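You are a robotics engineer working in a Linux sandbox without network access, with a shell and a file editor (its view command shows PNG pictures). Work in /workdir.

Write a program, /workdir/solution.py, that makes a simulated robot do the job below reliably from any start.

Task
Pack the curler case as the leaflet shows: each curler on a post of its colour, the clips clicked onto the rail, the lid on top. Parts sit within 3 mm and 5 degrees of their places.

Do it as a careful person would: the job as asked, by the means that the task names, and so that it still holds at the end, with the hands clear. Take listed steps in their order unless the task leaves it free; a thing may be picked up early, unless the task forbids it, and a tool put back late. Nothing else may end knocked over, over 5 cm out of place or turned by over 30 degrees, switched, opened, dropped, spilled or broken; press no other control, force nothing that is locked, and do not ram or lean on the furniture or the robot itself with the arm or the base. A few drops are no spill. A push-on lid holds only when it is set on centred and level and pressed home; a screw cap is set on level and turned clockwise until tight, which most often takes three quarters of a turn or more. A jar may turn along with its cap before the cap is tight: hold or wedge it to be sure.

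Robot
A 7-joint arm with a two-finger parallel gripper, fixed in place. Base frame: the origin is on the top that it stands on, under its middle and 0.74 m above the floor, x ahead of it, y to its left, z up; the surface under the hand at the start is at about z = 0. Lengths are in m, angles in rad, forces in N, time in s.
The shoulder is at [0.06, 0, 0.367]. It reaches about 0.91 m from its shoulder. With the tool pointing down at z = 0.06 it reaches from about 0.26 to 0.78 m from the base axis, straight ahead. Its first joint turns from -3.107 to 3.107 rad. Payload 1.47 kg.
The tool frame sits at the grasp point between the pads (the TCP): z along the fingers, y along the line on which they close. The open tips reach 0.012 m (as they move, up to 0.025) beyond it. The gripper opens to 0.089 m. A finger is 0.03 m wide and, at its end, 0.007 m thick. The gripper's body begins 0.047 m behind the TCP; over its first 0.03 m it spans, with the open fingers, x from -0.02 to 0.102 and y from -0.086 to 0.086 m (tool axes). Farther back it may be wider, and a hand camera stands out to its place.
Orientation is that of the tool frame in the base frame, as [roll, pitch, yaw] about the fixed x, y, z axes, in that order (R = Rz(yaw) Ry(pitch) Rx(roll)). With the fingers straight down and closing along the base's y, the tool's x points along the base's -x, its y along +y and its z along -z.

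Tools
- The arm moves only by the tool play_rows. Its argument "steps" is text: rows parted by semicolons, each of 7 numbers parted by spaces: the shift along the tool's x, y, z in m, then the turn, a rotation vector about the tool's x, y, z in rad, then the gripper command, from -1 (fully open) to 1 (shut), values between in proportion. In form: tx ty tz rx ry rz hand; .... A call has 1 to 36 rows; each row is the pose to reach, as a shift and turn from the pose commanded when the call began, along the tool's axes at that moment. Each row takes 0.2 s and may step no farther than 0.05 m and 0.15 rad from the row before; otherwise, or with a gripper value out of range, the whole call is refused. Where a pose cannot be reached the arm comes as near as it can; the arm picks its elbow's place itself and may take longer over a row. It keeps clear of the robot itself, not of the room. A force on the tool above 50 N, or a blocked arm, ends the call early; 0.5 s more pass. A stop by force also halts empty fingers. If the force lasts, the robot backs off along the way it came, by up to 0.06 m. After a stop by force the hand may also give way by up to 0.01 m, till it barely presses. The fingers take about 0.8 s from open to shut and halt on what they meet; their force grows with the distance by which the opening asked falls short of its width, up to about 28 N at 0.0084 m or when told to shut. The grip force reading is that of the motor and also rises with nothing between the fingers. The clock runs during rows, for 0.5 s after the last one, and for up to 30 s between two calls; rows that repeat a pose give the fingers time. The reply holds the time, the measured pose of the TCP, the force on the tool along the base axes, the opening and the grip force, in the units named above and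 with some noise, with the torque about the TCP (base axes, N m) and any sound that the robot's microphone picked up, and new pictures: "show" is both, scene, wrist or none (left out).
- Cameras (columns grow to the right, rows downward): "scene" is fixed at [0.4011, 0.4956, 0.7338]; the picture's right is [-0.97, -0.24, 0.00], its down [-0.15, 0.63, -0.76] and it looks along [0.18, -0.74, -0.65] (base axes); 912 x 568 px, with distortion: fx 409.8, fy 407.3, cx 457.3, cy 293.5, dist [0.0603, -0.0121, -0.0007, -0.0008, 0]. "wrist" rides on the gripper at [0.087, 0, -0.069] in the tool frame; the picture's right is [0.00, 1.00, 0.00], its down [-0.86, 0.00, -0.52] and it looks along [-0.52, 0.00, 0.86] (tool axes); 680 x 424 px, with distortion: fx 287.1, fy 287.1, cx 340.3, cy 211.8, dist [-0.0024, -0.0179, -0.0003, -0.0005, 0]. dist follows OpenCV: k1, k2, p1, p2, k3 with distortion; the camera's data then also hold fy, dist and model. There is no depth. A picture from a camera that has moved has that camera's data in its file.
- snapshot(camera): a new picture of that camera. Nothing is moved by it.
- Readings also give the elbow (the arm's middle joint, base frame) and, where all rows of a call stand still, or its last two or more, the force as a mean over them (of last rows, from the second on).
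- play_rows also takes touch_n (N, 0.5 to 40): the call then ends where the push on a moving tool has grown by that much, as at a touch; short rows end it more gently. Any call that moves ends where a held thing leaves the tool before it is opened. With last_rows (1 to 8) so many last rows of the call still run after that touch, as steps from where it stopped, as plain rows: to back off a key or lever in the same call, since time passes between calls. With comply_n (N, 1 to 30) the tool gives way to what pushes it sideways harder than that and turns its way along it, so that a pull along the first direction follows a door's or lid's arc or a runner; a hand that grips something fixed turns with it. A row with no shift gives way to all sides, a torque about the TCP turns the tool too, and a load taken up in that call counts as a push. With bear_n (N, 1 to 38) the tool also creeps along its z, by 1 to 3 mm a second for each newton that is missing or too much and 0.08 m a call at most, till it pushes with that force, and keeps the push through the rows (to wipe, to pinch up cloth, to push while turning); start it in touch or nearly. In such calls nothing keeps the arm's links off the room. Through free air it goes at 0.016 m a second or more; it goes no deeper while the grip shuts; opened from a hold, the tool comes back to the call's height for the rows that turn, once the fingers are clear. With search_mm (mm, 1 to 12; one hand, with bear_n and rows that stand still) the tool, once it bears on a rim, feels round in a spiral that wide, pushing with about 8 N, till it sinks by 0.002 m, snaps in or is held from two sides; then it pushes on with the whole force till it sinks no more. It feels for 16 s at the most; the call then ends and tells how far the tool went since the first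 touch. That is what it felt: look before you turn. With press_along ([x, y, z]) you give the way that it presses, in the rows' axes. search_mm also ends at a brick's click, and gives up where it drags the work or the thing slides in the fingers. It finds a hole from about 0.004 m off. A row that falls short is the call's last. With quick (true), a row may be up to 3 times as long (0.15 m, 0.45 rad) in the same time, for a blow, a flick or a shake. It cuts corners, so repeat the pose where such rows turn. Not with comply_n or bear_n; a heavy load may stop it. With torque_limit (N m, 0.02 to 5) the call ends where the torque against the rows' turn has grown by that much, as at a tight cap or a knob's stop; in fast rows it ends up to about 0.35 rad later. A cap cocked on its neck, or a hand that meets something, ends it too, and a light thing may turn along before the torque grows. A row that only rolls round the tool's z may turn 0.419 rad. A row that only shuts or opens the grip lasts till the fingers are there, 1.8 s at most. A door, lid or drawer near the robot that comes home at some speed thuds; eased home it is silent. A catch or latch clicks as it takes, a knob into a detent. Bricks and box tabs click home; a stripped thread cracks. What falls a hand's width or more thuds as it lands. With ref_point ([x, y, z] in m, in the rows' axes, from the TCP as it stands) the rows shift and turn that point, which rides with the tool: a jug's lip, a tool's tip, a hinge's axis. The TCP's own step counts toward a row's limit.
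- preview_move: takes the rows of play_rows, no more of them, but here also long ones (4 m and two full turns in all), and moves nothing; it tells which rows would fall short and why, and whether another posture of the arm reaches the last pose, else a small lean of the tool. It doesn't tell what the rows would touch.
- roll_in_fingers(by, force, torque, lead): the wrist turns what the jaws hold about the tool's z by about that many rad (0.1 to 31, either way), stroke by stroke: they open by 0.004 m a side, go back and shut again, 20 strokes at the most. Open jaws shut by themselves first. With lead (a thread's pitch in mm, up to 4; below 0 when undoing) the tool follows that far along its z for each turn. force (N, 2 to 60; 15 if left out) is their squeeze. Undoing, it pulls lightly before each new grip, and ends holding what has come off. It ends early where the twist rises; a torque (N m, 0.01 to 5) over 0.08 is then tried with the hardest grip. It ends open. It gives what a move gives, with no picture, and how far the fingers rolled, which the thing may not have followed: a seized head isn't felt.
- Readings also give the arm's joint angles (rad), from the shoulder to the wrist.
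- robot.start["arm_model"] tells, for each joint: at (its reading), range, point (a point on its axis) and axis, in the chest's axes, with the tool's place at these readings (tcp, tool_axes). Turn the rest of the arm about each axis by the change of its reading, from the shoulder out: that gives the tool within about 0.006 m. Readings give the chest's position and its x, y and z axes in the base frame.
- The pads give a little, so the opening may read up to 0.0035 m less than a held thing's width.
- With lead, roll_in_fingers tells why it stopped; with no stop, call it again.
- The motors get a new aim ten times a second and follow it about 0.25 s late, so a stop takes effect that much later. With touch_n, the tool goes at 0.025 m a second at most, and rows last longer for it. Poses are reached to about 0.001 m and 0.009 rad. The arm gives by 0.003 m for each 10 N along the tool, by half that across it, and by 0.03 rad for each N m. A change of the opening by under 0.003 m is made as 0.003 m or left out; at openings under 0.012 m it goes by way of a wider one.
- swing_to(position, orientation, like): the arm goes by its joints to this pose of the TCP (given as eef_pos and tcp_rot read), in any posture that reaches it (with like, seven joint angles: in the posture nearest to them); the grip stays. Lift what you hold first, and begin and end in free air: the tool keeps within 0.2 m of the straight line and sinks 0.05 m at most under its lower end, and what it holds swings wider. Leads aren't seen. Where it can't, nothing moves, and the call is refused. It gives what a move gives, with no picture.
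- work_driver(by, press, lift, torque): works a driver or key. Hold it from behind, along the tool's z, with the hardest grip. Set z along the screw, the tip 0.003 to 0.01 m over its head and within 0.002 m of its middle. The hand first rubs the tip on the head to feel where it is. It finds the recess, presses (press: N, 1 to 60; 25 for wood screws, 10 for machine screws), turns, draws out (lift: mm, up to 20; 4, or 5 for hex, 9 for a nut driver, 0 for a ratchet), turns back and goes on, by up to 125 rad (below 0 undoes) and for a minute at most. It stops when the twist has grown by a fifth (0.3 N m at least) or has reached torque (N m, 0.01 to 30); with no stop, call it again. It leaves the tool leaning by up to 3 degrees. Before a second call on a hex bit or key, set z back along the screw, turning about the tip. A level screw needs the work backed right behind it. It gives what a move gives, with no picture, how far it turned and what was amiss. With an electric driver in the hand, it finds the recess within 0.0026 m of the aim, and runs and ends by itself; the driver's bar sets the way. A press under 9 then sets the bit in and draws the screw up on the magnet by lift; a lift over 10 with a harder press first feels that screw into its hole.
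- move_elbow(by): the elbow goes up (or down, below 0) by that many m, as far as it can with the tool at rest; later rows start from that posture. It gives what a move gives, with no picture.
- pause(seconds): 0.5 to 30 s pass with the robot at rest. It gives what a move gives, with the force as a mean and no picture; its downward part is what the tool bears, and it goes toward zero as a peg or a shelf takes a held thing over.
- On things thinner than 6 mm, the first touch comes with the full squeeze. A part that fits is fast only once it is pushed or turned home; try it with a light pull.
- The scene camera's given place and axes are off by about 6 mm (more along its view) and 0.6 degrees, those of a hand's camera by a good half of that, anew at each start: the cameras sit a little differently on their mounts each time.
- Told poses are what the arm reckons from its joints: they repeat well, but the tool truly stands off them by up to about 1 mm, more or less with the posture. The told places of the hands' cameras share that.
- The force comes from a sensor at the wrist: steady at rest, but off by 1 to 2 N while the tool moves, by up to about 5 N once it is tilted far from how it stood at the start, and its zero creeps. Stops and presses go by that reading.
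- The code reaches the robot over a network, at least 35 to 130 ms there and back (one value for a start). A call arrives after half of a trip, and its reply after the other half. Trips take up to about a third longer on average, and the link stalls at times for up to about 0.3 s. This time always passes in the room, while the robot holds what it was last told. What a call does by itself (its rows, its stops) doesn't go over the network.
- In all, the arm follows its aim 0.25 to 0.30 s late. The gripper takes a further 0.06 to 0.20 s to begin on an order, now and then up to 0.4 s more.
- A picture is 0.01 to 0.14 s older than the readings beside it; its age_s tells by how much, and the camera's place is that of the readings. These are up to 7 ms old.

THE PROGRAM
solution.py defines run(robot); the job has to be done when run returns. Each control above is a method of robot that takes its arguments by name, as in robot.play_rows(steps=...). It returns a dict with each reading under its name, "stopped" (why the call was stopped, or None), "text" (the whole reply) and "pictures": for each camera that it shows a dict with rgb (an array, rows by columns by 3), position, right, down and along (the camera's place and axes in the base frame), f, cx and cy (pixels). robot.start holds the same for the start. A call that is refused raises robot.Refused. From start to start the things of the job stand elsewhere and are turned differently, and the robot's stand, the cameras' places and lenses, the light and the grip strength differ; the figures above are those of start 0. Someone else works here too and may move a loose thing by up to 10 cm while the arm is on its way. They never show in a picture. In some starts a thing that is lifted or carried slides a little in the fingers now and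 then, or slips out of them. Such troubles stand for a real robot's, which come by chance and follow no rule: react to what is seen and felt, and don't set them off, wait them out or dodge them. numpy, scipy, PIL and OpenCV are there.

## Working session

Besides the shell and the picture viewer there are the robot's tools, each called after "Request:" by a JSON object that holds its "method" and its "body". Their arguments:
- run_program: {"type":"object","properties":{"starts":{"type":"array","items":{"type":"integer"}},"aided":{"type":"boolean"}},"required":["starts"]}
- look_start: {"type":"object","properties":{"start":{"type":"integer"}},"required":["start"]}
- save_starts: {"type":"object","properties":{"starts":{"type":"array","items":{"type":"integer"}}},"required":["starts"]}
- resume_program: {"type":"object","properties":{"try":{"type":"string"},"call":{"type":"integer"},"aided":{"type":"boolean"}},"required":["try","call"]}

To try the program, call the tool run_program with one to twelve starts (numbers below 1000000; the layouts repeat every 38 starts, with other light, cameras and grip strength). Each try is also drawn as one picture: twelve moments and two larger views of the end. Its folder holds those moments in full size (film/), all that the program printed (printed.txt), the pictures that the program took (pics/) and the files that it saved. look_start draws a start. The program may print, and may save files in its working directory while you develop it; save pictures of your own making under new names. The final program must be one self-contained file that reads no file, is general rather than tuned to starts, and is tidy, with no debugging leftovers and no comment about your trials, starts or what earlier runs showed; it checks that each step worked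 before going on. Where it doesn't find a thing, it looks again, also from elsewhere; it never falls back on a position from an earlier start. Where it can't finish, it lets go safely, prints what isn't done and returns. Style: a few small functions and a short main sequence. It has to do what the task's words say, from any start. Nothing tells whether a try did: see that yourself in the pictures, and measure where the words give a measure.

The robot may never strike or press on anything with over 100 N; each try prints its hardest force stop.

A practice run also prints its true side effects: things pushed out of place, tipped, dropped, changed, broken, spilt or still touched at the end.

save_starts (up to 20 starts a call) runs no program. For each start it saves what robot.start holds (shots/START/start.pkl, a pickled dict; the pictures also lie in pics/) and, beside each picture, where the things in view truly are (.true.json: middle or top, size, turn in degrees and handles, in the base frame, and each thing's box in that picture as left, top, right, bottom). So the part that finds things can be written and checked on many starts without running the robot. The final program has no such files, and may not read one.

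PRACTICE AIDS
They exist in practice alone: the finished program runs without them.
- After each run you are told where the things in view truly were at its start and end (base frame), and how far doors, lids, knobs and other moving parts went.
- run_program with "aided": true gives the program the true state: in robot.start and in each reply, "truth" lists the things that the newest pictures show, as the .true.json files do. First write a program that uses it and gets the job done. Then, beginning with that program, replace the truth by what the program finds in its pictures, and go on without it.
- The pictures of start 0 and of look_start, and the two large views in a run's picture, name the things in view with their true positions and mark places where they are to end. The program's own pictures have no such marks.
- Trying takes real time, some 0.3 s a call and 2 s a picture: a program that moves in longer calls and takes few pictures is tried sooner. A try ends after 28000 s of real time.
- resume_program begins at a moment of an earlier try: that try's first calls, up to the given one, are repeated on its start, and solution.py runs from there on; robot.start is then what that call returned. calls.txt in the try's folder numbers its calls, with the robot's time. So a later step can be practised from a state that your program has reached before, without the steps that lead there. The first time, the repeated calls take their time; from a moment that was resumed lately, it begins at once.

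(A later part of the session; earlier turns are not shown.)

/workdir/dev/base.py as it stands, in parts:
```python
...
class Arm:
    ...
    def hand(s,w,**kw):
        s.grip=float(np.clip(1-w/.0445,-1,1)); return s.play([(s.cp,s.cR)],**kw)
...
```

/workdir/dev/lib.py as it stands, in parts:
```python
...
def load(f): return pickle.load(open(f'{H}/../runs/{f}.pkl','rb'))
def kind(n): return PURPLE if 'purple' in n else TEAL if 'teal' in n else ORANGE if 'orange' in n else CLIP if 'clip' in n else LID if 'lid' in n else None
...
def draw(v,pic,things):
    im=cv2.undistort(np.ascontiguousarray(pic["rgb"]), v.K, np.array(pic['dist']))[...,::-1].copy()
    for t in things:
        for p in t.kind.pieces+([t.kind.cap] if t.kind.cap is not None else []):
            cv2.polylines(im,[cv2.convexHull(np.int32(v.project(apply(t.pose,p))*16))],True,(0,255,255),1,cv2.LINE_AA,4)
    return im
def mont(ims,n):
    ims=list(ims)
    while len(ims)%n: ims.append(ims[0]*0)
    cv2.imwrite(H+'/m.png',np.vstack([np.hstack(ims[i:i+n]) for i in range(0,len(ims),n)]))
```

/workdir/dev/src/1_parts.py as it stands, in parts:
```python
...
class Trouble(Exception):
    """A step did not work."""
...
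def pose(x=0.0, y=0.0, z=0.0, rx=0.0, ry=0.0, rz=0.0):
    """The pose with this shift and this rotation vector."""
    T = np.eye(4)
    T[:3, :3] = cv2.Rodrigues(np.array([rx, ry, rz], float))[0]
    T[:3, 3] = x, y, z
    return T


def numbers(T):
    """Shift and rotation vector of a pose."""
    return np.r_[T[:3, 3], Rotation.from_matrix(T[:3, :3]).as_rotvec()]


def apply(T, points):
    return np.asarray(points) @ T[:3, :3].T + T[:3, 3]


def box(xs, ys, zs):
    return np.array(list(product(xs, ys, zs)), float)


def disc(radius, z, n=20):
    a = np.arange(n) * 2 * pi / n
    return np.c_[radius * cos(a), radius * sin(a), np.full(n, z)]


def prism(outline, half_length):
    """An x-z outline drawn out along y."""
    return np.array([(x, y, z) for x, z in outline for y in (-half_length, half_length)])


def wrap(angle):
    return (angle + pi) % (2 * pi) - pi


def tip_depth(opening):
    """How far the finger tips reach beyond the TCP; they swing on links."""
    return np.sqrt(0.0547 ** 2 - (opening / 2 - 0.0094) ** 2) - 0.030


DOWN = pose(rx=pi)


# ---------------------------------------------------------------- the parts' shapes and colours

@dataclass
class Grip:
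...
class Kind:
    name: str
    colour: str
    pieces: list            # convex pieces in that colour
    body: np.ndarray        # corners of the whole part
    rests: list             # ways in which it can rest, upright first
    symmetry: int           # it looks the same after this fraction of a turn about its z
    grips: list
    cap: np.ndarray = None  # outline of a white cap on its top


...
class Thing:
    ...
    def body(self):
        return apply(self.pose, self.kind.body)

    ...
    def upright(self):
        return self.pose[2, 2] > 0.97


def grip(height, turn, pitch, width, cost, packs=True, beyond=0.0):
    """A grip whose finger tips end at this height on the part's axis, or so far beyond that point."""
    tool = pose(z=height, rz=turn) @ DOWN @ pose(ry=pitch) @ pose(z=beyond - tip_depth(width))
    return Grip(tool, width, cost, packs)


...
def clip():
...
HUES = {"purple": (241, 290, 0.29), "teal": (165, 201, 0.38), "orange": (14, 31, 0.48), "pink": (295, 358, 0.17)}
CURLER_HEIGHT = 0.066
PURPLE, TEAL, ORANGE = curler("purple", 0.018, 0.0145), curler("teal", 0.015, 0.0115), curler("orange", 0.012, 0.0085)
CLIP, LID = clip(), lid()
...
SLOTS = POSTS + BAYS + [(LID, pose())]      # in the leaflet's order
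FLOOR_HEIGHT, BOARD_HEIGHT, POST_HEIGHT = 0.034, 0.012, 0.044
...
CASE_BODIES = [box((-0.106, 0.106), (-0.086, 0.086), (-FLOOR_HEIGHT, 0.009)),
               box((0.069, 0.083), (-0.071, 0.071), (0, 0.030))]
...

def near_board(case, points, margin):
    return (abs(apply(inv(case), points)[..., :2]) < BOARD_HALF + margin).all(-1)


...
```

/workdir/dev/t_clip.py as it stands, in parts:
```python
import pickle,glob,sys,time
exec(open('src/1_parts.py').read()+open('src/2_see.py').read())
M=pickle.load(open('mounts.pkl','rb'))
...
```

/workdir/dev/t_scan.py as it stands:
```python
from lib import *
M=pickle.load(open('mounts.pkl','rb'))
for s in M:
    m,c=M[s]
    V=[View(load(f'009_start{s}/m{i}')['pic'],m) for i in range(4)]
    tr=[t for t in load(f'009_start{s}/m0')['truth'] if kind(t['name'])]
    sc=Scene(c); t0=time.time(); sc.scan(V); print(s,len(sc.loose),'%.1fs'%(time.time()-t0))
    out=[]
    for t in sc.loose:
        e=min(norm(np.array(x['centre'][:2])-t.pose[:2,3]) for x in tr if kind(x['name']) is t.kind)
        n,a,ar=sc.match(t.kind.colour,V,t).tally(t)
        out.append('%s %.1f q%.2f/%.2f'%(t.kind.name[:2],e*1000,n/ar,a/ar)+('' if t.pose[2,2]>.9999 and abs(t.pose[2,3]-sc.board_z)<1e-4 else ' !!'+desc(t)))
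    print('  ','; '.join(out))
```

View /workdir/dev/m.png

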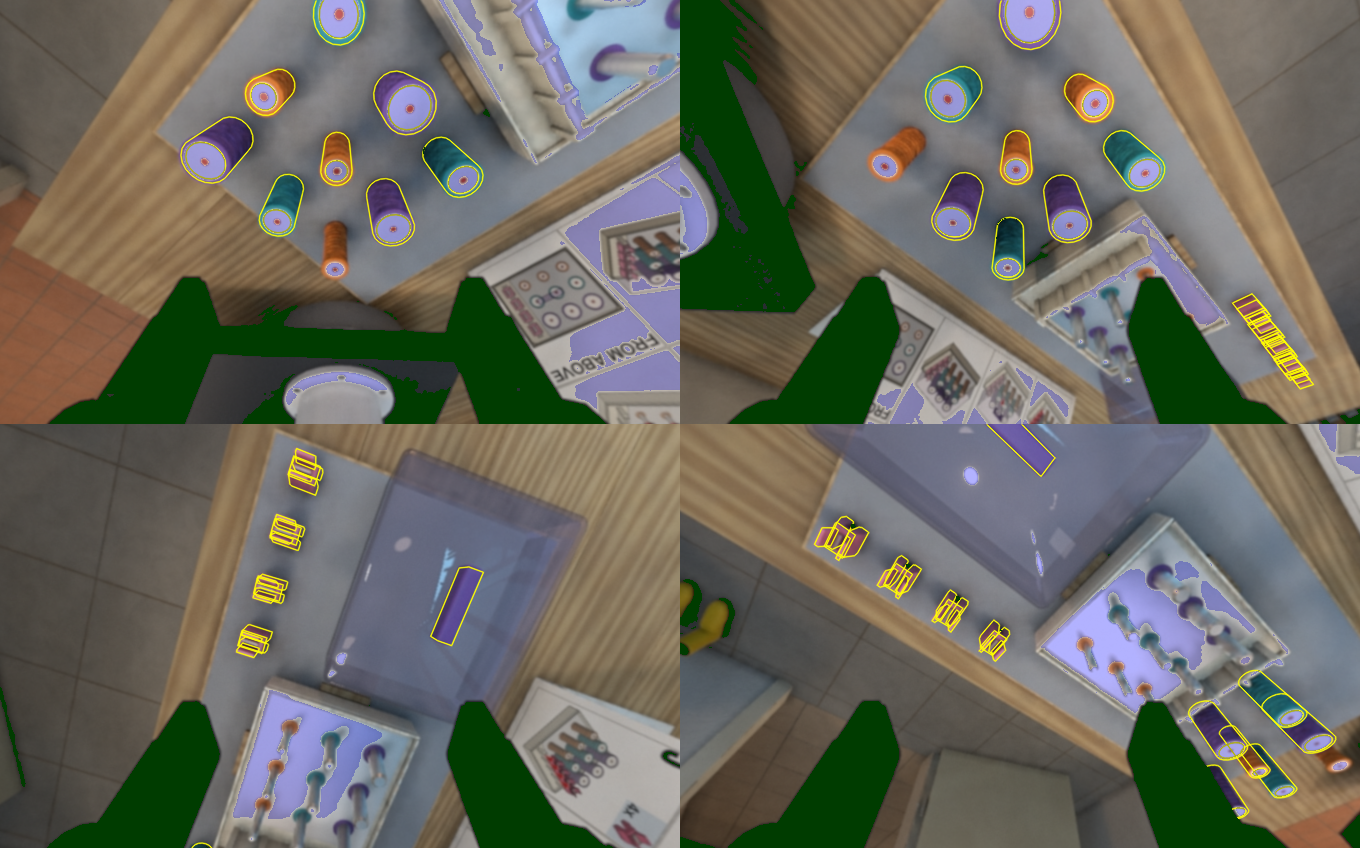

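```bash
cd /workdir/dev; python - <<'E'
s=open('src/2_see.py').read()
s=s.replace('''        self.hidden = (value < 48) | np.any(list(self.masks.values()), axis=0)
''','''        coloured = cv2.dilate(np.uint8(np.any(list(self.masks.values()), axis=0)), np.ones((3, 3))) > 0
        self.hidden = coloured | self.white | (value < 48)              # where something else may be in front
''')
open('src/2_see.py','w').write(s)
E
python t_scan.py; ls ../runs/007_start2 ../runs/007_start4 | tr '\n' ' '
cat > t_hand.py <<'E'
from lib import *
M=pickle.load(open('mounts.pkl','rb'))
for s in (2,5):
  m,c=M[s]
  for n in ['u%d'%i for i in range(9)]+['cu%d'%i for i in range(4)]+['lu']:
    try: d=load(f'007_start{s}/{n}')
    except Exception: continue
    tool=np.eye(4); tool[:3,:3]=d['R']; tool[:3,3]=d['p']
    c_=[t for t in d['truth'] if kind(t['name']) and norm(np.array(t['centre'])-d['p'])<.06]
    if not c_: continue
    t=min(c_,key=lambda t:norm(np.array(t['centre'])-d['p'])); k=kind(t['name'])
    T=pose(*t['centre'],rz=radians(t['yaw']))@pose(z=-np.ptp(k.body[:,2])/2)
    v=View(d['pic'],m); mt=Match(k.colour,[v]); th=Thing(k,T); out=[]
    for fr in ((0,),(0,2),(0,2,4),(0,1,2,3,4)):
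        f=mt.refine(th,fr,(.002,.001,.0005,.00025),tool)
        e=inv(tool)[:3,:3]@(f.pose[:3,3]-T[:3,3])*1000; r=tool[:3,:3].T@numbers(f.pose@inv(T))[3:]*1000
        out.append('%s r%s'%(e.round(1),r[:2].round(0)))
    n_,a,ar=mt.tally(f)
    print(s,n,k.name[:2],t['tilt'],' | '.join(out),'q%.2f/%.2f'%(n_/ar,a/ar))
E
python t_hand.py
```

```text
2 14 6.1s
   pu 0.8 q0.73/0.02; pu 0.8 q0.86/0.01; pu 1.4 q0.75/0.00; li 0.6 q0.93/0.01; te 1.2 q0.84/0.01; te 1.1 q0.69/0.00; te 1.4 q0.76/0.03; or 0.3 q0.65/0.03; or 0.9 q0.67/0.02; or 0.8 q0.66/0.00; cl 1.2 q0.71/0.04; cl 0.8 q0.59/0.02; cl 0.2 q0.74/0.02; cl 0.6 q0.57/0.02
5 14 6.2s
   pu 0.3 q0.74/0.02; pu 1.6 q0.65/0.05; pu 0.7 q0.83/0.01; li 1.6 q0.97/0.00; te 1.0 q0.78/0.02; te 1.0 q0.65/0.01; te 1.2 q0.69/0.06; or 1.8 q0.63/0.04; or 1.0 q0.65/0.03; or 0.9 q0.66/0.01; cl 1.1 q0.75/0.03; cl 0.8 q0.64/0.02; cl 1.1 q0.76/0.02; cl 1.0 q0.61/0.01
6 14 5.9s
   pu 1.4 q0.69/0.04; pu 1.6 q0.82/0.02; pu 1.5 q0.75/0.00; li 0.6 q0.93/0.01; te 2.1 q0.78/0.03; te 0.8 q0.66/0.01; te 1.0 q0.69/0.05; or 1.2 q0.64/0.03; or 1.0 q0.66/0.03; or 0.8 q0.65/0.00; cl 0.8 q0.75/0.03; cl 0.8 q0.65/0.00; cl 0.3 q0.62/0.01; cl 0.6 q0.79/0.01
9 14 5.8s
   pu 0.9 q0.72/0.02; pu 0.7 q0.86/0.00; pu 0.3 q0.73/0.02; li 1.3 q0.94/0.00; te 0.8 q0.84/0.01; te 1.0 q0.69/0.00; te 1.2 q0.74/0.03; or 1.1 q0.66/0.02; or 1.0 q0.69/0.02; or 0.9 q0.64/0.02; cl 1.8 q0.74/0.02; cl 2.2 q0.62/0.01; cl 1.3 q0.79/0.01; cl 1.5 q0.60/0.01
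12 14 5.5s
   pu 1.1 q0.70/0.02; pu 1.4 q0.83/0.01; pu 1.3 q0.69/0.01; li 1.2 q0.92/0.00; te 1.6 q0.82/0.01; te 1.4 q0.65/0.01; te 1.6 q0.69/0.05; or 1.9 q0.67/0.02; or 1.1 q0.69/0.01; or 1.1 q0.67/0.00; cl 0.2 q0.73/0.03; cl 0.2 q0.64/0.01; cl 1.0 q0.81/0.00; cl 1.0 q0.60/0.01
37 14 5.6s
   pu 0.7 q0.75/0.02; pu 0.6 q0.71/0.02; pu 0.2 q0.85/0.01; li 2.0 q0.92/0.00; te 0.5 q0.83/0.01; te 0.3 q0.68/0.00; te 0.8 q0.73/0.04; or 0.8 q0.63/0.03; or 0.6 q0.66/0.02; or 0.3 q0.65/0.00; cl 1.6 q0.72/0.04; cl 0.8 q0.61/0.02; cl 0.7 q0.70/0.03; cl 1.2 q0.58/0.01
../runs/007_start2: calls.txt cl0.pkl cl1.pkl cl2.pkl cl3.pkl co0.pkl co1.pkl co2.pkl co3.pkl cu0.pkl cu1.pkl cu2.pkl cu3.pkl film film.png l1.pkl l2.pkl l3.pkl l4.pkl l5.pkl l6.pkl l7.pkl l8.pkl l9.pkl le.pkl ll.pkl lo.pkl lu.pkl o1.pkl o2.pkl o3.pkl o4.pkl o5.pkl o6.pkl o7.pkl o8.pkl o9.pkl pics printed.txt solution.py u1.pkl u2.pkl u3.pkl u4.pkl u5.pkl u6.pkl u7.pkl u8.pkl u9.pkl  ../runs/007_start4: calls.txt cl0.pkl cl1.pkl cl2.pkl cl3.pkl co0.pkl co1.pkl co2.pkl co3.pkl cu0.pkl cu1.pkl cu2.pkl cu3.pkl film film.png l1.pkl l2.pkl l3.pkl l4.pkl l5.pkl l6.pkl l7.pkl l8.pkl l9.pkl le.pkl ll.pkl lu.pkl o1.pkl o3.pkl o4.pkl o5.pkl o6.pkl o7.pkl o8.pkl o9.pkl pics printed.txt solution.py u1.pkl u2.pkl u3.pkl u4.pkl u5.pkl u6.pkl u7.pkl u8.pkl u9.pkl 2 u1 pu 0 [-0.5 -0.   0. ] r[-0.  0.] | [ 0.7 -0.  -1. ] r[-0.  0.] | [ 0.4 -0.  -1.5] r[  0. -17.] | [ 0.4  0.5 -1.5] r[ -9. -17.] q0.66/0.01
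2 u2 pu 0 [ 0.2 -0.   0. ] r[ 0. -0.] | [ 0.7 -0.  -0.5] r[ 0. -0.] | [ 0.5 -0.  -0.8] r[ 0. -9.] | [ 0.2  0.5 -0.8] r[  0. -17.] q0.66/0.01
2 u3 pu 0 [-0.2  0.   0. ] r[-0.  0.] | [ 0.7  0.  -0.8] r[-0.  0.] | [ 0.2  0.  -0.8] r[ 0. -9.] | [ 0.2  0.  -0.8] r[ 0. -9.] q0.67/0.01
2 u4 te 1 [-0.5 -0.  -0. ] r[-0. -0.] | [-0.5 -0.  -0. ] r[-0. -0.] | [-0.5 -0.  -0. ] r[-0. -0.] | [-0.5  1.4 -0. ] r[-18.   0.] q0.70/0.01
2 u5 te 0 [-0.7 -0.  -0. ] r[0. 0.] | [-0.7 -0.  -0. ] r[0. 0.] | [-0.7 -0.  -0. ] r[0. 0.] | [-0.1  0.8 -1. ] r[-9. -9.] q0.72/0.01
2 u6 te 1 [-0.5 -0.   0. ] r[ 0. -0.] | [ 0.3 -0.  -0.7] r[ 0. -0.] | [ 0.4 -0.  -1.3] r[-0. -9.] | [-0.2  0.8 -0.5] r[-9.  0.] q0.73/0.01
2 u7 or 1 [0. 0. 0.] r[0. 0.] | [ 0.5  0.  -0.5] r[ 0. -0.] | [-0.1  0.  -0.5] r[  0. -10.] | [-0.1  0.  -0.5] r[  0. -10.] q0.75/0.02
2 u8 or 1 [-1. -0. -0.] r[-0. -0.] | [-1. -0. -0.] r[-0. -0.] | [-1. -0. -0.] r[-0. -0.] | [-0.8  0.1 -0.5] r[ 19. -10.] q0.75/0.02
2 cu0 cl 0 [-0.2  0.   0. ] r[0. 0.] | [-0.2  0.   0. ] r[0. 0.] | [-0.2  0.   0. ] r[0. 0.] | [ 0.   0.6 -0. ] r[23. -0.] q0.84/0.00
2 cu1 cl 0 [0. 0. 0.] r[0. 0.] | [ 0.   0.  -0.3] r[-0.  0.] | [-0.4  0.  -0. ] r[ -0. -23.] | [ 0.  -0.8 -0.5] r[46.  0.] q0.89/0.00
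2 cu2 cl 1 [0. 0. 0.] r[0. 0.] | [0. 0. 0.] r[0. 0.] | [0. 0. 0.] r[0. 0.] | [-1.1  0.2 -0.1] r[  0. -34.] q0.89/0.00
2 cu3 cl 0 [0.5 0.  0. ] r[ 0. -0.] | [0.5 0.  0. ] r[ 0. -0.] | [0.5 0.  0. ] r[ 0. -0.] | [ 0.5  0.3 -0. ] r[11. -0.] q0.73/0.05
2 lu li 0 [ 1.3 -0.   0. ] r[0. 0.] | [0.5 0.  1. ] r[0. 0.] | [5.5 0.  0.8] r[ 0. 58.] | [ -4.4 -16.2  -1.7] r[192. -58.] q0.34/0.27
5 u1 pu 0 [-0.5 -0.  -0. ] r[-0. -0.] | [ 1.  -0.  -1.2] r[-0. -0.] | [-0.9 -0.  -1. ] r[ -0. -26.] | [ 0.4 -0.5 -2. ] r[ -0. -26.] q0.65/0.01
5 u2 pu 0 [-0.8 -0.   0. ] r[-0. -0.] | [ 1.2 -0.  -1.7] r[-0.  0.] | [-0.1 -0.  -1.5] r[ -0. -17.] | [-1.4 -0.5 -1. ] r[ -0. -26.] q0.66/0.01
5 u3 pu 0 [-1.3  0.   0. ] r[0. 0.] | [-0.3  0.  -0.7] r[0. 0.] | [-1.9  0.  -0.8] r[  0. -26.] | [-1.6 -0.5 -0.5] r[  0. -17.] q0.66/0.01
5 u4 te 0 [-0.7  0.  -0. ] r[-0.  0.] | [ 0.3  0.  -1. ] r[-0.  0.] | [-0.3  0.  -1. ] r[-0. -9.] | [ 0.2 -0.2 -1.5] r[-0. -9.] q0.68/0.02
5 u5 te 0 [-1.3  0.   0. ] r[0. 0.] | [-0.3  0.  -1. ] r[0. 0.] | [-1.1  0.  -1. ] r[ -0. -18.] | [-1.1 -0.2 -1. ] r[ -0. -18.] q0.69/0.02
5 u6 te 1 [-0.8  0.  -0. ] r[0. 0.] | [ 0.   0.  -0.5] r[0. 0.] | [-0.1  0.  -1. ] r[  0. -18.] | [ 0.9 -0.  -1.8] r[  0. -18.] q0.71/0.01
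5 u7 or 1 [-1.  0. -0.] r[-0.  0.] | [ 0.2  0.  -1.2] r[-0.  0.] | [-1.4  0.  -0.8] r[ -0. -19.] | [ 0.  -1.4 -1. ] r[19.  0.] q0.75/0.03
5 u8 or 1 [-1.8  0.   0. ] r[-0.  0.] | [-0.3  0.  -1.5] r[-0.  0.] | [-0.9  0.  -1.8] r[ -0. -19.] | [-2.4 -1.1 -0.5] r[ 19. -19.] q0.76/0.02
5 cu0 cl 1 [-0.7 -0.   0. ] r[-0. -0.] | [ 0.8 -0.  -2. ] r[-0. -0.] | [ 0.8 -0.  -1. ] r[-0. 46.] | [ 0.4 -0.2 -1. ] r[23. 23.] q0.92/0.00
5 cu1 cl 0 [-1.  0.  0.] r[ 0. -0.] | [-1.2  0.  -0.5] r[ 0. -0.] | [-1.3  0.  -0. ] r[-0. 23.] | [-0.9 -0.4 -0. ] r[23. 34.] q0.93/0.00
5 cu2 cl 0 [-2.3  0.  -0. ] r[-0.  0.] | [-2.3  0.  -0. ] r[-0.  0.] | [-1.8  0.  -0.3] r[-0.  0.] | [-1.8  0.  -0.3] r[-0.  0.] q0.92/0.00
5 cu3 cl 0 [-1.5 -0.   0. ] r[0. 0.] | [-1.5 -0.   0. ] r[0. 0.] | [-1.1 -0.   0.2] r[-0. 23.] | [-1.1 -0.   0.2] r[-0. 23.] q0.90/0.00
5 lu li 0 [ 0.3  0.  -0. ] r[-0.  0.] | [ 0.2  0.  -0.3] r[-0.  0.] | [ 67.5  -0.  -17.7] r[ -0. 693.] | [ 4.6 12.9 -1.7] r[-154.   48.] q0.31/0.30
```

```bash
cd /workdir/dev; cat > t_hand2.py <<'E'
from lib import *
M=pickle.load(open('mounts.pkl','rb')); ims=[]
for s,n in ((2,'lu'),(5,'lu'),(2,'lo'),(2,'u1'),(5,'u7'),(2,'o4'),(2,'co1'),(5,'co3')):
    m,c=M[s]; d=load(f'007_start{s}/{n}')
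    t=min([t for t in d['truth'] if kind(t['name'])],key=lambda t:norm(np.array(t['centre'])-d['p'])); k=kind(t['name'])
    T=pose(*t['centre'],rz=radians(t['yaw']))@pose(z=-np.ptp(k.body[:,2])/2)
    v=View(d['pic'],m); im=draw(v,d['pic'],[Thing(k,T)])
    cv2.drawContours(im,cv2.findContours(v.masks[k.colour].astype(np.uint8),cv2.RETR_LIST,cv2.CHAIN_APPROX_NONE)[0],-1,(0,255,0),1)
    ims.append(im[100:,170:510])
mont(ims,4)
E
python t_hand2.py
```

```text
(no output)
```

View /workdir/dev/m.png

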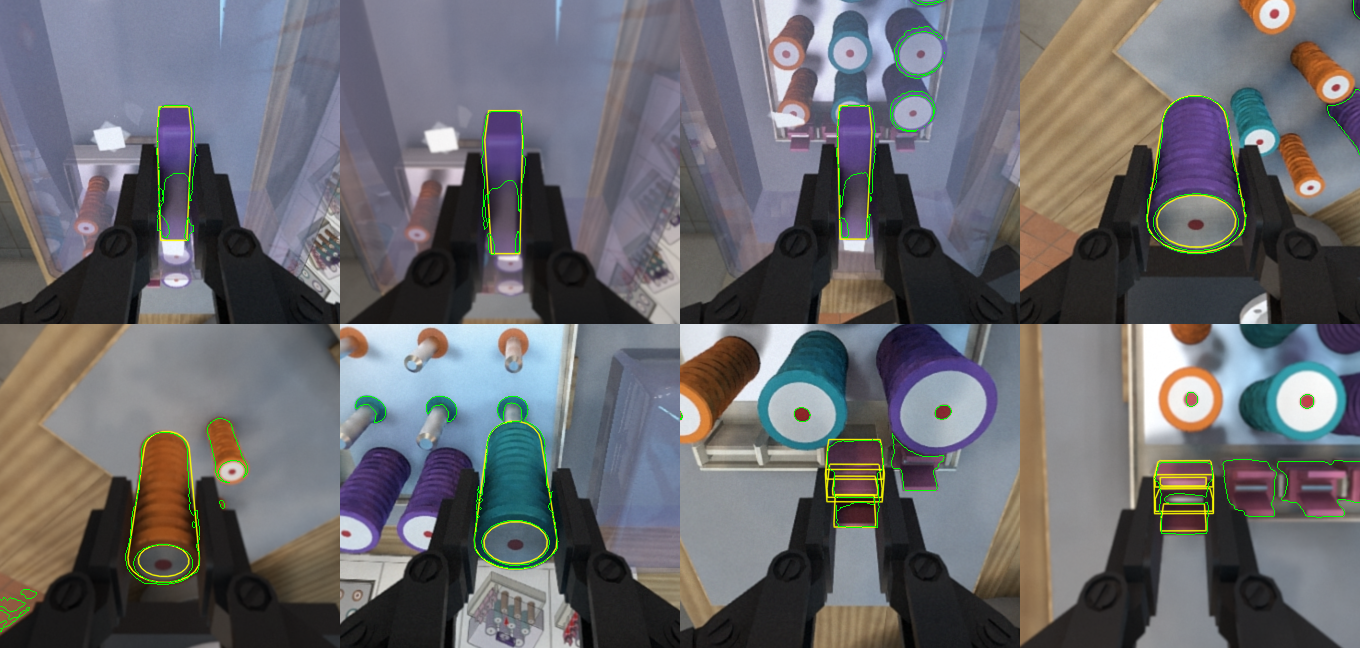

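```bash
cd /workdir/dev
cat > src/3_arm.py <<'E'


# ---------------------------------------------------------------- the arm

def split(T):
    """Bearing from the shoulder, distance, height, the tool's turn from that bearing, and its lean (2)."""
    x, y, z = T[:3, 3] - SHOULDER
    bearing = np.arctan2(y, x)
    qx, qy, qz, qw = Rotation.from_matrix((pose(rz=-bearing) @ T @ DOWN)[:3, :3]).as_quat()
    turn = wrap(2 * np.arctan2(qz, qw))
    return np.r_[bearing, np.hypot(x, y), z, turn, numbers(pose(rz=-bearing) @ T @ DOWN @ pose(rz=-turn))[3:5]]


def join(bearing, distance, z, turn, lean_x=0.0, lean_y=0.0):
    return pose(*SHOULDER, rz=bearing) @ pose(distance, 0, z, lean_x, lean_y) @ pose(rz=turn) @ DOWN


def solve_joints(model, poses):
    """Joint angles, with the elbow upright, for many tool poses; NaN where there are none."""
    poses, free = np.array(poses), [0, 1, 3, 4, 5, 6]
    joints = np.array([(bearing, 0.3, 0, 1.9, 0, 1.0, -turn) for bearing, _, _, turn, _, _ in map(split, poses)])
    for _ in range(25):
        turn, shift, axes, pivots = Rotation.identity(len(poses)), np.array([SHOULDER * (0, 0, 1)]), [], []
        for angle, axis, point in zip((joints - model["at"]).T, model["axis"], model["point"]):
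            axes.append(turn.apply(axis))
            pivots.append(shift + turn.apply(point))
            turn = turn * Rotation.from_rotvec(np.outer(angle, axis))
            shift = pivots[-1] - turn.apply(point)
        tcp = shift + turn.apply(model["tcp"])
        turn = turn * Rotation.from_matrix(np.transpose(model["tool_axes"]))
        error = np.c_[poses[:, :3, 3] - tcp, 0.3 * (Rotation.from_matrix(poses[:, :3, :3]) * turn.inv()).as_rotvec()]
        J = np.stack([np.c_[np.cross(axes[i], tcp - pivots[i]), 0.3 * axes[i]] for i in free], axis=1)
        step = np.linalg.solve(J @ J.transpose(0, 2, 1) + 1e-4 * np.eye(6), J @ error[..., None])[..., 0]
        joints[:, free] += np.clip(step, -0.3, 0.3)
    joints[norm(error, axis=1) > 0.001] = np.nan
    return joints


def strain(model, poses):
    """A cost that grows as these tool poses bring joints near limits or singularities; inf beyond them."""
    joints = solve_joints(model, poses)
    spare = np.minimum(joints - JOINT_LIMITS[:, 0], JOINT_LIMITS[:, 1] - joints)
    return np.where((spare > 0).all(1), (np.clip(1 - spare / 0.5, 0, 1) ** 2).sum(1), np.inf)


def hand_points(opening):
    """Points on the outside of the fingers, the gripper, its camera and the wrist, in the tool's frame."""
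    fingers = [box(np.linspace(-0.015, 0.015, 5), np.array([-1, 1]) * (opening / 2 + out), [tip_depth(opening) - up])
               for out, up in ((0, 0), (0.007, 0), (0.011, 0.015), (0.011, 0.027), (0.017, 0.042), (0.035, 0.060))]
    return np.concatenate(fingers + [
        box((-0.02, 0.02), np.linspace(-1, 1, 7) * (opening / 2 + 0.042), (-0.047, -0.077)),
        box((0.045, 0.065, 0.085, 0.105), np.linspace(-0.048, 0.048, 5), (-0.047, -0.09)),
        box((-0.075, -0.03, 0.05), np.linspace(-0.055, 0.055, 5), (-0.12, -0.15, -0.18, -0.24, -0.3))])


class Hand:
    """Moves the tool, works its jaws and takes its pictures."""

    def __init__(self, robot):
        self.robot, self.model, self.mount, self.opening = robot, robot.start["arm_model"], np.eye(4), WIDE_OPEN
        self.read(robot.start)
        self.aim = self.tool

    def read(self, reply):
        self.reply = reply
        self.tool = pose(*reply["eef_pos"], *Rotation.from_euler("xyz", reply["tcp_rot"]).as_rotvec())

    def play(self, poses, **options):
        """One call with a row for each pose. Tells why it was stopped, if it was."""
        command = np.clip(1 - 2 * self.opening / WIDE_OPEN, -1, 1)
        rows = (np.r_[numbers(inv(self.aim) @ T), command] for T in poses)
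        self.read(self.robot.play_rows(steps=";".join(" ".join(f"{v:.5f}" for v in row) for row in rows), **options))
        miss = numbers(inv(poses[-1]) @ self.tool)
        followed = not self.reply["stopped"] and "bear_n" not in options and norm(miss[:3]) < 0.003
        self.aim = poses[-1] @ pose(*miss / 2) if followed else self.tool
        return self.reply["stopped"]

    def glide(self, target, pace=0.035, **options):
        """Go to a pose by rows. Tells why that was stopped, if it was."""
        start, end = split(self.aim), split(target)
        bearing, _, _, turn, *lean = abs(end - start)
        way = norm(target[:3, 3] - self.aim[:3, 3])
        count = int(max(way / pace, np.hypot(bearing + turn, norm(lean)) / 0.13)) + 1
        path = [join(*row) for row in np.linspace(start, end, count + 1)[1:]] + [target] * 2
        for first in range(0, len(path), 20):
            if self.play(path[first:first + 20], **options):
                return self.reply["stopped"]
        return None

    def move(self, target, **options):
        stopped = self.glide(target, **options)
        miss = numbers(inv(target) @ self.tool)
        if stopped or norm(miss[:3]) > 0.005 or norm(miss[3:]) > 0.04:
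            raise Trouble(stopped or "the arm fell short")

    def swing(self, target):
        """Go to a pose by the joints, which also sets the elbow upright."""
        self.read(self.robot.swing_to(position=target[:3, 3].tolist(), like=solve_joints(self.model, [target])[0].tolist(),
                                      orientation=Rotation.from_matrix(target[:3, :3]).as_euler("xyz").tolist()))
        self.aim = self.tool

    def bear(self, force, seconds, **options):
        """Push straight down with this force, giving way sideways."""
        options = options or {"comply_n": 2}
        stopped = self.play([self.aim] * int(seconds / 0.2), bear_n=force, press_along=(-self.aim[2, :3]).tolist(), **options)
        if not self.holding:
            raise Trouble(stopped or "the part left the jaws")

    def set_jaws(self, opening):
        self.opening = opening
        self.play([self.aim])

    @property
    def holding(self):
        return self.opening == 0 and self.reply["finger_gap"] > 0.008

    def look(self):
        return View(self.robot.snapshot(camera="wrist")["pictures"]["wrist"], self.mount)
E
python - <<'E'
s=open('src/1_parts.py').read()
s=s.replace('''DOWN = pose(rx=pi)
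''','''DOWN = pose(rx=pi)
SHOULDER = np.array([0.06, 0, 0.367])
WIDE_OPEN = 0.089
JOINT_LIMITS = np.array([(-3, 3), (-1.9, 1.95), (-1, 1), (0.55, 3.1), (-1.7, 1.7), (0.1, 3), (-2.9, 2.9)])
''')
open('src/1_parts.py','w').write(s)
E
cat > t_ik.py <<'E'
from lib import *
S=[pickle.load(open(f'../shots/{s}/start.pkl','rb')) for s in (2,5,9)]
def tp(p,yaw,pitch): return pose(*p,rz=radians(yaw))@DOWN@pose(ry=radians(pitch))
P=[tp((.237,.012,.072),0,p) for p in (0,-6,-12,-18)]+[tp((.237,.012,.19),0,p) for p in (0,-12)]+[tp((.778-.01,-.311+.01,.063),-45,p) for p in (0,8,16,22,28,34)]+[tp((.42-.01,-.116+.01,z),-45,p) for p in (16,28) for z in (.105,.18)]+[tp((.56,-.08,.04),y,p) for y,p in ((-135,60),(-135,-30),(135,60),(-45,60),(-45,-30),(45,60))]
for T in P[:2]+P[-3:]: print(abs(join(*split(T))-T).max())
for st in S[:2]:
    t0=time.time(); J=solve_joints(st['arm_model'],P); print(time.time()-t0); print(np.c_[J,strain(st['arm_model'],P)].round(2))
t0=time.time(); strain(S[0]['arm_model'],P*30); print(time.time()-t0)
E
python t_ik.py; grep -h "joint\|\[" ../runs/009_start2/printed.txt | head -12
```

```text
2.449293598294706e-16
2.4552614700322645e-16
3.3306690738754696e-16
2.7755575615628914e-16
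4.440892098500626e-16
0.019704818725585938
[[ 0.07 -0.07  0.    3.23  0.   -0.02  0.07   inf]
 [ 0.08 -0.07  0.    3.16  0.05  0.16  0.03   inf]
 [ 0.07 -0.04  0.    3.07  0.04  0.31  0.02  1.23]
 [ 0.06  0.02  0.    2.99  0.04  0.45  0.02  0.69]
 [ 0.07 -1.05  0.    3.2   0.    0.99  0.07   inf]
 [ 0.05 -0.7   0.    3.02  0.01  1.03  0.05  0.72]
 [  nan   nan   nan   nan   nan   nan   nan   inf]
 [  nan   nan   nan   nan   nan   nan   nan   inf]
 [-0.38  1.34  0.    0.75 -0.15  0.8   0.5   0.36]
 [-0.38  1.24  0.    0.98 -0.27  0.59  0.61  0.02]
 [-0.38  1.19  0.    1.11 -0.46  0.42  0.79  0.13]
 [-0.4   1.17  0.    1.18 -0.76  0.31  1.06  0.33]
 [-0.42  0.16  0.    2.68 -1.24  0.1   1.59  1.02]
 [-0.3  -0.17  0.    2.8  -0.46  0.3   0.92  0.53]
 [-0.34  0.16  0.    2.64 -2.04  0.23  2.46   inf]
 [-0.36 -0.17  0.    2.81 -1.31  0.2   1.69  0.86]
 [ 0.12  1.32  0.    0.96 -0.57  1.76  2.65  0.28]
 [-0.23  0.65  0.    2.12  1.39  0.45  0.81  0.24]
 [  nan   nan   nan   nan   nan   nan   nan   inf]
 [ 0.1   0.72  0.    2.25 -2.17  0.94  2.98   inf]
 [-0.26  0.92  0.    1.53  0.27  1.17  0.35  0.  ]
 [-0.49  0.78  0.    2.1   1.71  0.99 -2.85   inf]]
0.019127845764160156
[[ 0.07 -0.07  0.    3.23 -0.   -0.02  0.07   inf]
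 [ 0.08 -0.07  0.    3.16  0.05  0.16  0.03   inf]
 [ 0.07 -0.04  0.    3.07  0.05  0.31  0.02  1.23]
 [ 0.06  0.02  0.    2.99  0.04  0.45  0.02  0.69]
 [ 0.07 -1.05  0.    3.2   0.    0.99  0.07   inf]
 [ 0.06 -0.7   0.    3.02  0.01  1.03  0.05  0.72]
 [  nan   nan   nan   nan   nan   nan   nan   inf]
 [  nan   nan   nan   nan   nan   nan   nan   inf]
 [-0.38  1.34  0.    0.75 -0.15  0.8   0.5   0.36]
 [-0.38  1.24  0.    0.98 -0.27  0.59  0.61  0.02]
 [-0.38  1.19  0.    1.11 -0.46  0.42  0.79  0.13]
 [-0.4   1.17  0.    1.18 -0.76  0.31  1.06  0.33]
 [-0.42  0.16  0.    2.68 -1.24  0.1   1.59  1.02]
 [-0.29 -0.17  0.    2.8  -0.46  0.3   0.92  0.53]
 [-0.34  0.16  0.    2.64 -2.04  0.23  2.46   inf]
 [-0.36 -0.17  0.    2.81 -1.31  0.2   1.69  0.86]
 [ 0.12  1.32  0.    0.96 -0.57  1.76  2.65  0.28]
 [-0.23  0.65  0.    2.12  1.39  0.45  0.81  0.24]
 [  nan   nan   nan   nan   nan   nan   nan   inf]
 [ 0.1   0.72  0.    2.25 -2.17  0.94  2.98   inf]
 [-0.26  0.92  0.    1.53  0.27  1.17  0.35  0.  ]
 [-0.49  0.78  0.    2.1   1.71  0.99 -2.85   inf]]
0.2565033435821533
[0.258, -0.6, 0.34, 2.613, 0.33, 0.681, -0.248]
[-0.763, 0.22, 0.36, 2.244, -0.122, 0.696, 1.833]
[-0.44, 0.415, 0.337, 2.007, -0.616, 1.044, 2.435]
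[-0.808, 0.03, 0.194, 2.731, -1.016, -0.096, 0.82]
[-0.822, 0.028, 0.225, 2.737, -0.939, -0.084, 0.757]
[-0.84, 0.03, 0.244, 2.742, -0.904, -0.096, 0.7]
[-1.84, 1.169, 1.384, 1.986, -0.803, 1.157, -1.445]
```

```bash
cd /workdir/dev; python - <<'E'
s=open('src/1_parts.py').read()
a=s.index('def grip('); b=s.index('HUES =')
s=s[:a]+'''def grip(height, turn, pitch, width, cost, packs=True, beyond=0.0, aside=0.0):
    """A grip whose finger tips end at this height on the part's axis, or so far beyond and beside that point."""
    tool = pose(z=height, rz=turn) @ DOWN @ pose(ry=pitch) @ pose(aside, 0, beyond - tip_depth(width))
    return Grip(tool, width, cost, packs)


def righting_grips(height, turn, width):
    """Grips from all sides, for a part that has fallen over."""
    return [grip(height, turn, radians(pitch), width, 2 - 100 * beyond + 30 * abs(aside), False, beyond, aside)
            for pitch, beyond, aside in product(range(-180, 180, 15), (0.009, 0.004), (-0.008, 0, 0.008))]


def curler(colour, radius, cap_radius):
    body = np.r_[disc(radius, 0), disc(radius, 0.066)]
    grips = [grip(0.036, 0, radians(p), 2 * radius + 0.001, abs(p) / 15) for p in (0, -6, -12, -18, 10, 20, 30)]
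    grips += righting_grips(0.033, 0, 2 * radius + 0.001)
    return Kind(colour + " curler", colour, [body], body, [pose(), pose(ry=pi / 2), DOWN], 24, grips,
                entry=0.048, cap=disc(cap_radius, 0.066))


def clip():
    leg = [(0.0044, 0), (0.0112, 0), (0.012, 0.008), (0.0084, 0.021), (0.0028, 0.021), (0.0028, 0.003)]
    wing = [(0.004, 0.024), (0.007, 0.024), (0.0108, 0.037), (0.0079, 0.037)]
    pieces = [prism(outline, half) * (side, 1, 1) for outline, half in ((leg, 0.013), (wing, 0.009))
              for side in (1, -1)]
    pieces.append(box((-0.0084, 0.0084), (-0.013, 0.013), (0.021, 0.024)))
    pitches = radians([0, 8, -8, 16, -16, 22, -22, 28, -28])
    grips = [grip(0.0265 + 0.0084 * abs(sin(p)), 0, p, 0.018, 2 * abs(p)) for p in pitches]
    grips += [grip(0.0265, pi / 2, p, 0.0215, 0.7 + 2 * abs(p)) for p in pitches]
    grips += righting_grips(0.014, 0, 0.026) + righting_grips(0.011, pi / 2, 0.024)
    return Kind("clip", "pink", pieces, np.concatenate(pieces),
                [pose(), pose(ry=radians(92)), pose(rx=pi / 2), DOWN], 2, grips, entry=0.024)


def lid():
    handle = box((-0.030, 0.030), (-0.006, 0.006), (0.077, 0.095))
    body = np.r_[box((-0.101, 0.101), (-0.081, 0.081), (0, 0.077)), handle]
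    grips = [grip(0.080 + 0.015 * abs(sin(p)), 0, p, 0.014, 3 * abs(p)) for p in radians([0, 8, -8, 16, -16, 24, -24])]
    return Kind("lid", "purple", [handle], body, [pose()], 2, grips, entry=0.013)


'''+s[b:]
s=s.replace("CURLER_HEIGHT = 0.066\n","")
s=s.replace('''    grips: list
''','''    grips: list
    entry: float            # how far above its place it may first touch the case
''')
s=s.replace('''

def near_board''','''# The hand keeps off the table, the board, the side on which the leaflet stands, and the robot's own stand.
SURROUNDINGS = [box((-2, 2), (-2, 2), [-FLOOR_HEIGHT - BOARD_HEIGHT]), box((-0.35, 0.35), (-0.16, 0.16), [-FLOOR_HEIGHT]),
                np.r_[box((-0.3, 0.3), (0.18, 0.5), [-FLOOR_HEIGHT]), box((-0.3, 0.3), (0.32, 0.5), [0.19])]]
STAND = [box((-0.15, 0.165), (-0.17, 0.17), [0.105]), disc(0.08, 0.45) + (0.06, 0, 0)]


def near_board''')
open('src/1_parts.py','w').write(s)
E
cat > src/4_plan.py <<'E'


# ---------------------------------------------------------------- planning

@dataclass
class Move:
    cost: float
    thing: Thing
    grip: Grip
    goal: np.ndarray

    @property
    def pick(self):
        return self.thing.pose @ self.grip.tool


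class Planner:
    """Chooses tool poses that the arm reaches and that keep the hand clear of everything but one thing."""

    def __init__(self, hand, scene, but=None):
        self.model, self.scene = hand.model, scene
        on_board = [apply(scene.case, body) for body in CASE_BODIES]
        on_board += [thing.body for thing in scene.packed + scene.loose if thing is not but]
        around = [apply(scene.case, body) for body in SURROUNDINGS] + STAND
        self.faces = [ConvexHull(np.r_[body, body * (1, 1, 0) - (0, 0, 0.1)]).equations for body in on_board + around]
        self.travel_z = max(scene.board_z + 0.1, *(body[:, 2].max() for body in on_board)) + 0.02

    def clearance(self, poses, points, skip=0):
        """For each pose, how near these points come to an obstacle. What is under an obstacle counts as filled."""
        placed = np.array([apply(T, points) for T in poses])
        return np.min([(placed @ faces[:, :3].T + faces[:, 3]).max(2).min(1) for faces in self.faces], axis=0)

    def above(self, T, points):
        """This pose, raised till these points of it pass over everything."""
        return pose(z=max(0, self.travel_z - apply(T, points)[:, 2].min())) @ T

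    def costs(self, poses, opening, held=np.empty((0, 3))):
        """The cost of bringing the tool down to each pose from above; inf where that cannot be done."""
        poses, points = np.array(poses), hand_points(opening)
        costs = np.full(len(poses), np.inf)
        good = (poses[:, 2, 2] < -0.4) & (abs(poses[:, 2, 1]) < 0.14)
        if good.any():
            clearance = self.clearance(poses[good], points)
            costs[good] = np.where(clearance > 0.001, 3 * np.clip(1 - clearance / 0.01, 0, 1) ** 2, np.inf)
            good = np.isfinite(costs)
        if good.any():
            high = [self.above(T, np.r_[points, held]) for T in poses[good]]
            costs[good] += strain(self.model, [*poses[good], *high]).reshape(2, -1).max(0)
        return costs

    def best_move(self, thing, goals, packing):
        """The cheapest way to take the thing to one of these poses, or None."""
        kind, moves = thing.kind, []
        turns = [pose(rz=2 * pi * i / kind.symmetry) for i in range(kind.symmetry)]
        starts, goals = [thing.pose @ turn for turn in turns], [goal @ turn for goal in goals for turn in turns]
        for grip in (grip for grip in kind.grips if grip.packs or not packing):
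            opening, held = grip.width + JAW_ROOM, apply(inv(grip.tool), kind.body)
            picks = self.costs(np.array(starts) @ grip.tool, opening, held)
            if np.isfinite(picks).any():
                places = self.costs(np.array(goals) @ grip.tool, opening, held)
                moves.append(Move(grip.cost + picks.min() + places.min(), Thing(kind, starts[picks.argmin()]), grip,
                                  goals[places.argmin()]))
        return cheapest(moves)

    def free_places(self, kind, rest, yaws, count):
        """Poses in this rest on the roomiest spots of the board."""
        spots = box(np.arange(-0.32, 0.33, 0.02), np.arange(-0.13, 0.14, 0.02), [0])
        spots = np.array([self.scene.case @ pose(x, y, 0.02 - FLOOR_HEIGHT) for x, y, _ in spots])
        room, chosen = self.clearance(spots, [(0, 0, 0)]), []
        return room

    def view_pose(self, point, distance, heading, pitch):
        """A pose that aims the tool at the point, as nearly as it can from this direction."""
        changes = box(np.arange(-6, 7) * pi / 6, radians([0, -12, 12, -24, 24]), [0])
        poses = [pose(*point, rz=heading + turn) @ DOWN @ pose(ry=pitch + tip) @ pose(z=-distance) for turn, tip, _ in changes]
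        costs = self.costs(poses, WIDE_OPEN) + abs(changes) @ (2, 3, 0)
        if not np.isfinite(costs.min()):
            raise Trouble("no view of that place is in reach")
        return self.above(poses[costs.argmin()], hand_points(WIDE_OPEN))


def cheapest(moves):
    return min((move for move in moves if move and np.isfinite(move.cost)), key=lambda move: move.cost, default=None)
E
sed -i 's/^WIDE_OPEN = 0.089/WIDE_OPEN, JAW_ROOM = 0.089, 0.008/' src/1_parts.py
cat > t_plan.py <<'E'
from lib import *
class H: model=pickle.load(open('../shots/2/start.pkl','rb'))['arm_model']
case=pose(.474,-.17,.046,rz=radians(135))
def fresh():
    sc=Scene(case)
    for t in load('009_start2/m0')['truth']:
        if kind(t['name']): sc.loose.append(Thing(kind(t['name']),pose(*t['centre'][:2],.012,rz=radians(135))))
    return sc
def show(m,pl):
    out=[]
    for T in (m.pick,m.goal@m.grip.tool):
        out.append('%s hd %4.0f cl %.1f j%s'%(T[:3,3].round(3),np.degrees(np.arctan2(T[0,1],-T[1,1])),1000*pl.clearance([T],hand_points(m.grip.width+JAW_ROOM))[0],solve_joints(H.model,[T])[0,3:].round(1)))
    T=m.pick
    print('%-6s c %.2f w %.0f pitch %3.0f'%(m.thing.kind.name[:6],m.cost,m.grip.width*1000,np.degrees(np.arcsin(T[2,0]))),' -> '.join(out))
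if __name__=='__main__':
  sc=fresh()
  for k,T in SLOTS:
    t0=time.time()
    ms=[(Planner(H,sc,t).best_move(t,[case@T],True),t) for t in sc.loose if t.kind is k]
    m=cheapest([x[0] for x in ms]); t=[x[1] for x in ms if x[0] is m][0]
    print('%.1fs'%(time.time()-t0),end=' '); show(m,Planner(H,sc,t))
    sc.loose.remove(t); sc.packed.append(Thing(k,case@T))
E
python t_plan.py
```

```text
2.2s purple c 0.67 w 37 pitch  -6 [ 0.387 -0.033  0.072] hd   -0 cl 18.8 j[ 2.7 -0.   0.3 -0.1] -> [ 0.488 -0.255  0.106] hd  -90 cl 12.5 j[2.1 0.1 0.6 0.9]
1.3s purple c 0.84 w 37 pitch  -6 [0.341 0.115 0.072] hd   15 cl 12.3 j[2.7 0.  0.3 0.1] -> [ 0.454 -0.219  0.106] hd  -60 cl 9.1 j[2.2 0.1 0.6 0.4]
0.6s purple c 1.35 w 37 pitch -12 [ 0.29  -0.037  0.071] hd  -15 cl 14.1 j[2.9 0.1 0.4 0. ] -> [ 0.42  -0.186  0.105] hd  -60 cl 10.1 j[2.3 0.2 0.7 0.4]
2.1s teal c c 0.48 w 31 pitch   0 [0.435 0.018 0.072] hd   45 cl 19.1 j[ 2.6  0.   0.3 -0.7] -> [ 0.523 -0.217  0.106] hd   30 cl 10.4 j[ 2.1  0.   0.6 -1. ]
1.3s teal c c 1.79 w 31 pitch  -6 [ 0.336 -0.084  0.072] hd   -0 cl 18.0 j[ 2.8 -0.1  0.3 -0.2] -> [ 0.49  -0.18   0.106] hd   45 cl 4.7 j[ 2.2 -0.2  0.6 -1. ]
0.7s teal c c 2.06 w 31 pitch -18 [0.295 0.065 0.071] hd   15 cl 11.3 j[2.8 0.  0.5 0. ] -> [ 0.455 -0.139  0.105] hd   75 cl 5.1 j[ 2.4 -0.6  0.5 -1. ]
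2.1s orange c 0.63 w 25 pitch  -6 [0.389 0.067 0.072] hd   15 cl 34.8 j[ 2.6 -0.   0.4 -0. ] -> [ 0.559 -0.183  0.106] hd   15 cl 10.1 j[ 1.9 -0.1  0.7 -0.5]
1.3s orange c 0.97 w 25 pitch -12 [0.341 0.015 0.072] hd   -0 cl 28.3 j[2.7 0.  0.4 0. ] -> [ 0.524 -0.145  0.106] hd   45 cl 9.7 j[ 2.1 -0.3  0.7 -0.8]
0.5s orange c 1.81 w 25 pitch -18 [0.245 0.012 0.071] hd   -0 cl 31.7 j[3.  0.  0.5 0. ] -> [ 0.491 -0.108  0.105] hd   45 cl 9.7 j[ 2.2 -0.4  0.8 -0.6]
1.6s clip   c 0.71 w 18 pitch  -8 [ 0.657 -0.19   0.064] hd  -45 cl 19.9 j[1.3 0.1 1.  0.4] -> [ 0.387 -0.155  0.108] hd  -45 cl 6.2 j[2.5 0.1 0.6 0.3]
1.3s clip   c 2.07 w 22 pitch   0 [ 0.696 -0.229  0.063] hd -135 cl 14.5 j[1.2 0.  0.9 2. ] -> [ 0.408 -0.128  0.107] hd   45 cl 3.8 j[ 2.6  0.   0.4 -1.1]
0.8s clip   c 2.54 w 22 pitch  16 [ 0.732 -0.275  0.062] hd   45 cl 21.4 j[ 0.9  0.3  1.  -1.4] -> [ 0.437 -0.099  0.106] hd -135 cl 4.0 j[ 2.4 -0.4  0.7  2.5]
0.4s clip   c 2.93 w 18 pitch -22 [ 0.771 -0.304  0.065] hd  135 cl 23.8 j[ 0.9 -0.3  0.6 -2.5] -> [ 0.463 -0.087  0.108] hd  -45 cl 1.8 j[2.1 0.2 0.9 0.3]
0.2s lid    c 0.00 w 14 pitch   0 [ 0.614 -0.373  0.117] hd  -45 cl 80.0 j[1.2 0.  1.  0.2] -> [ 0.474 -0.17   0.151] hd  -45 cl 14.0 j[2.3 0.  0.6 0.4]
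```

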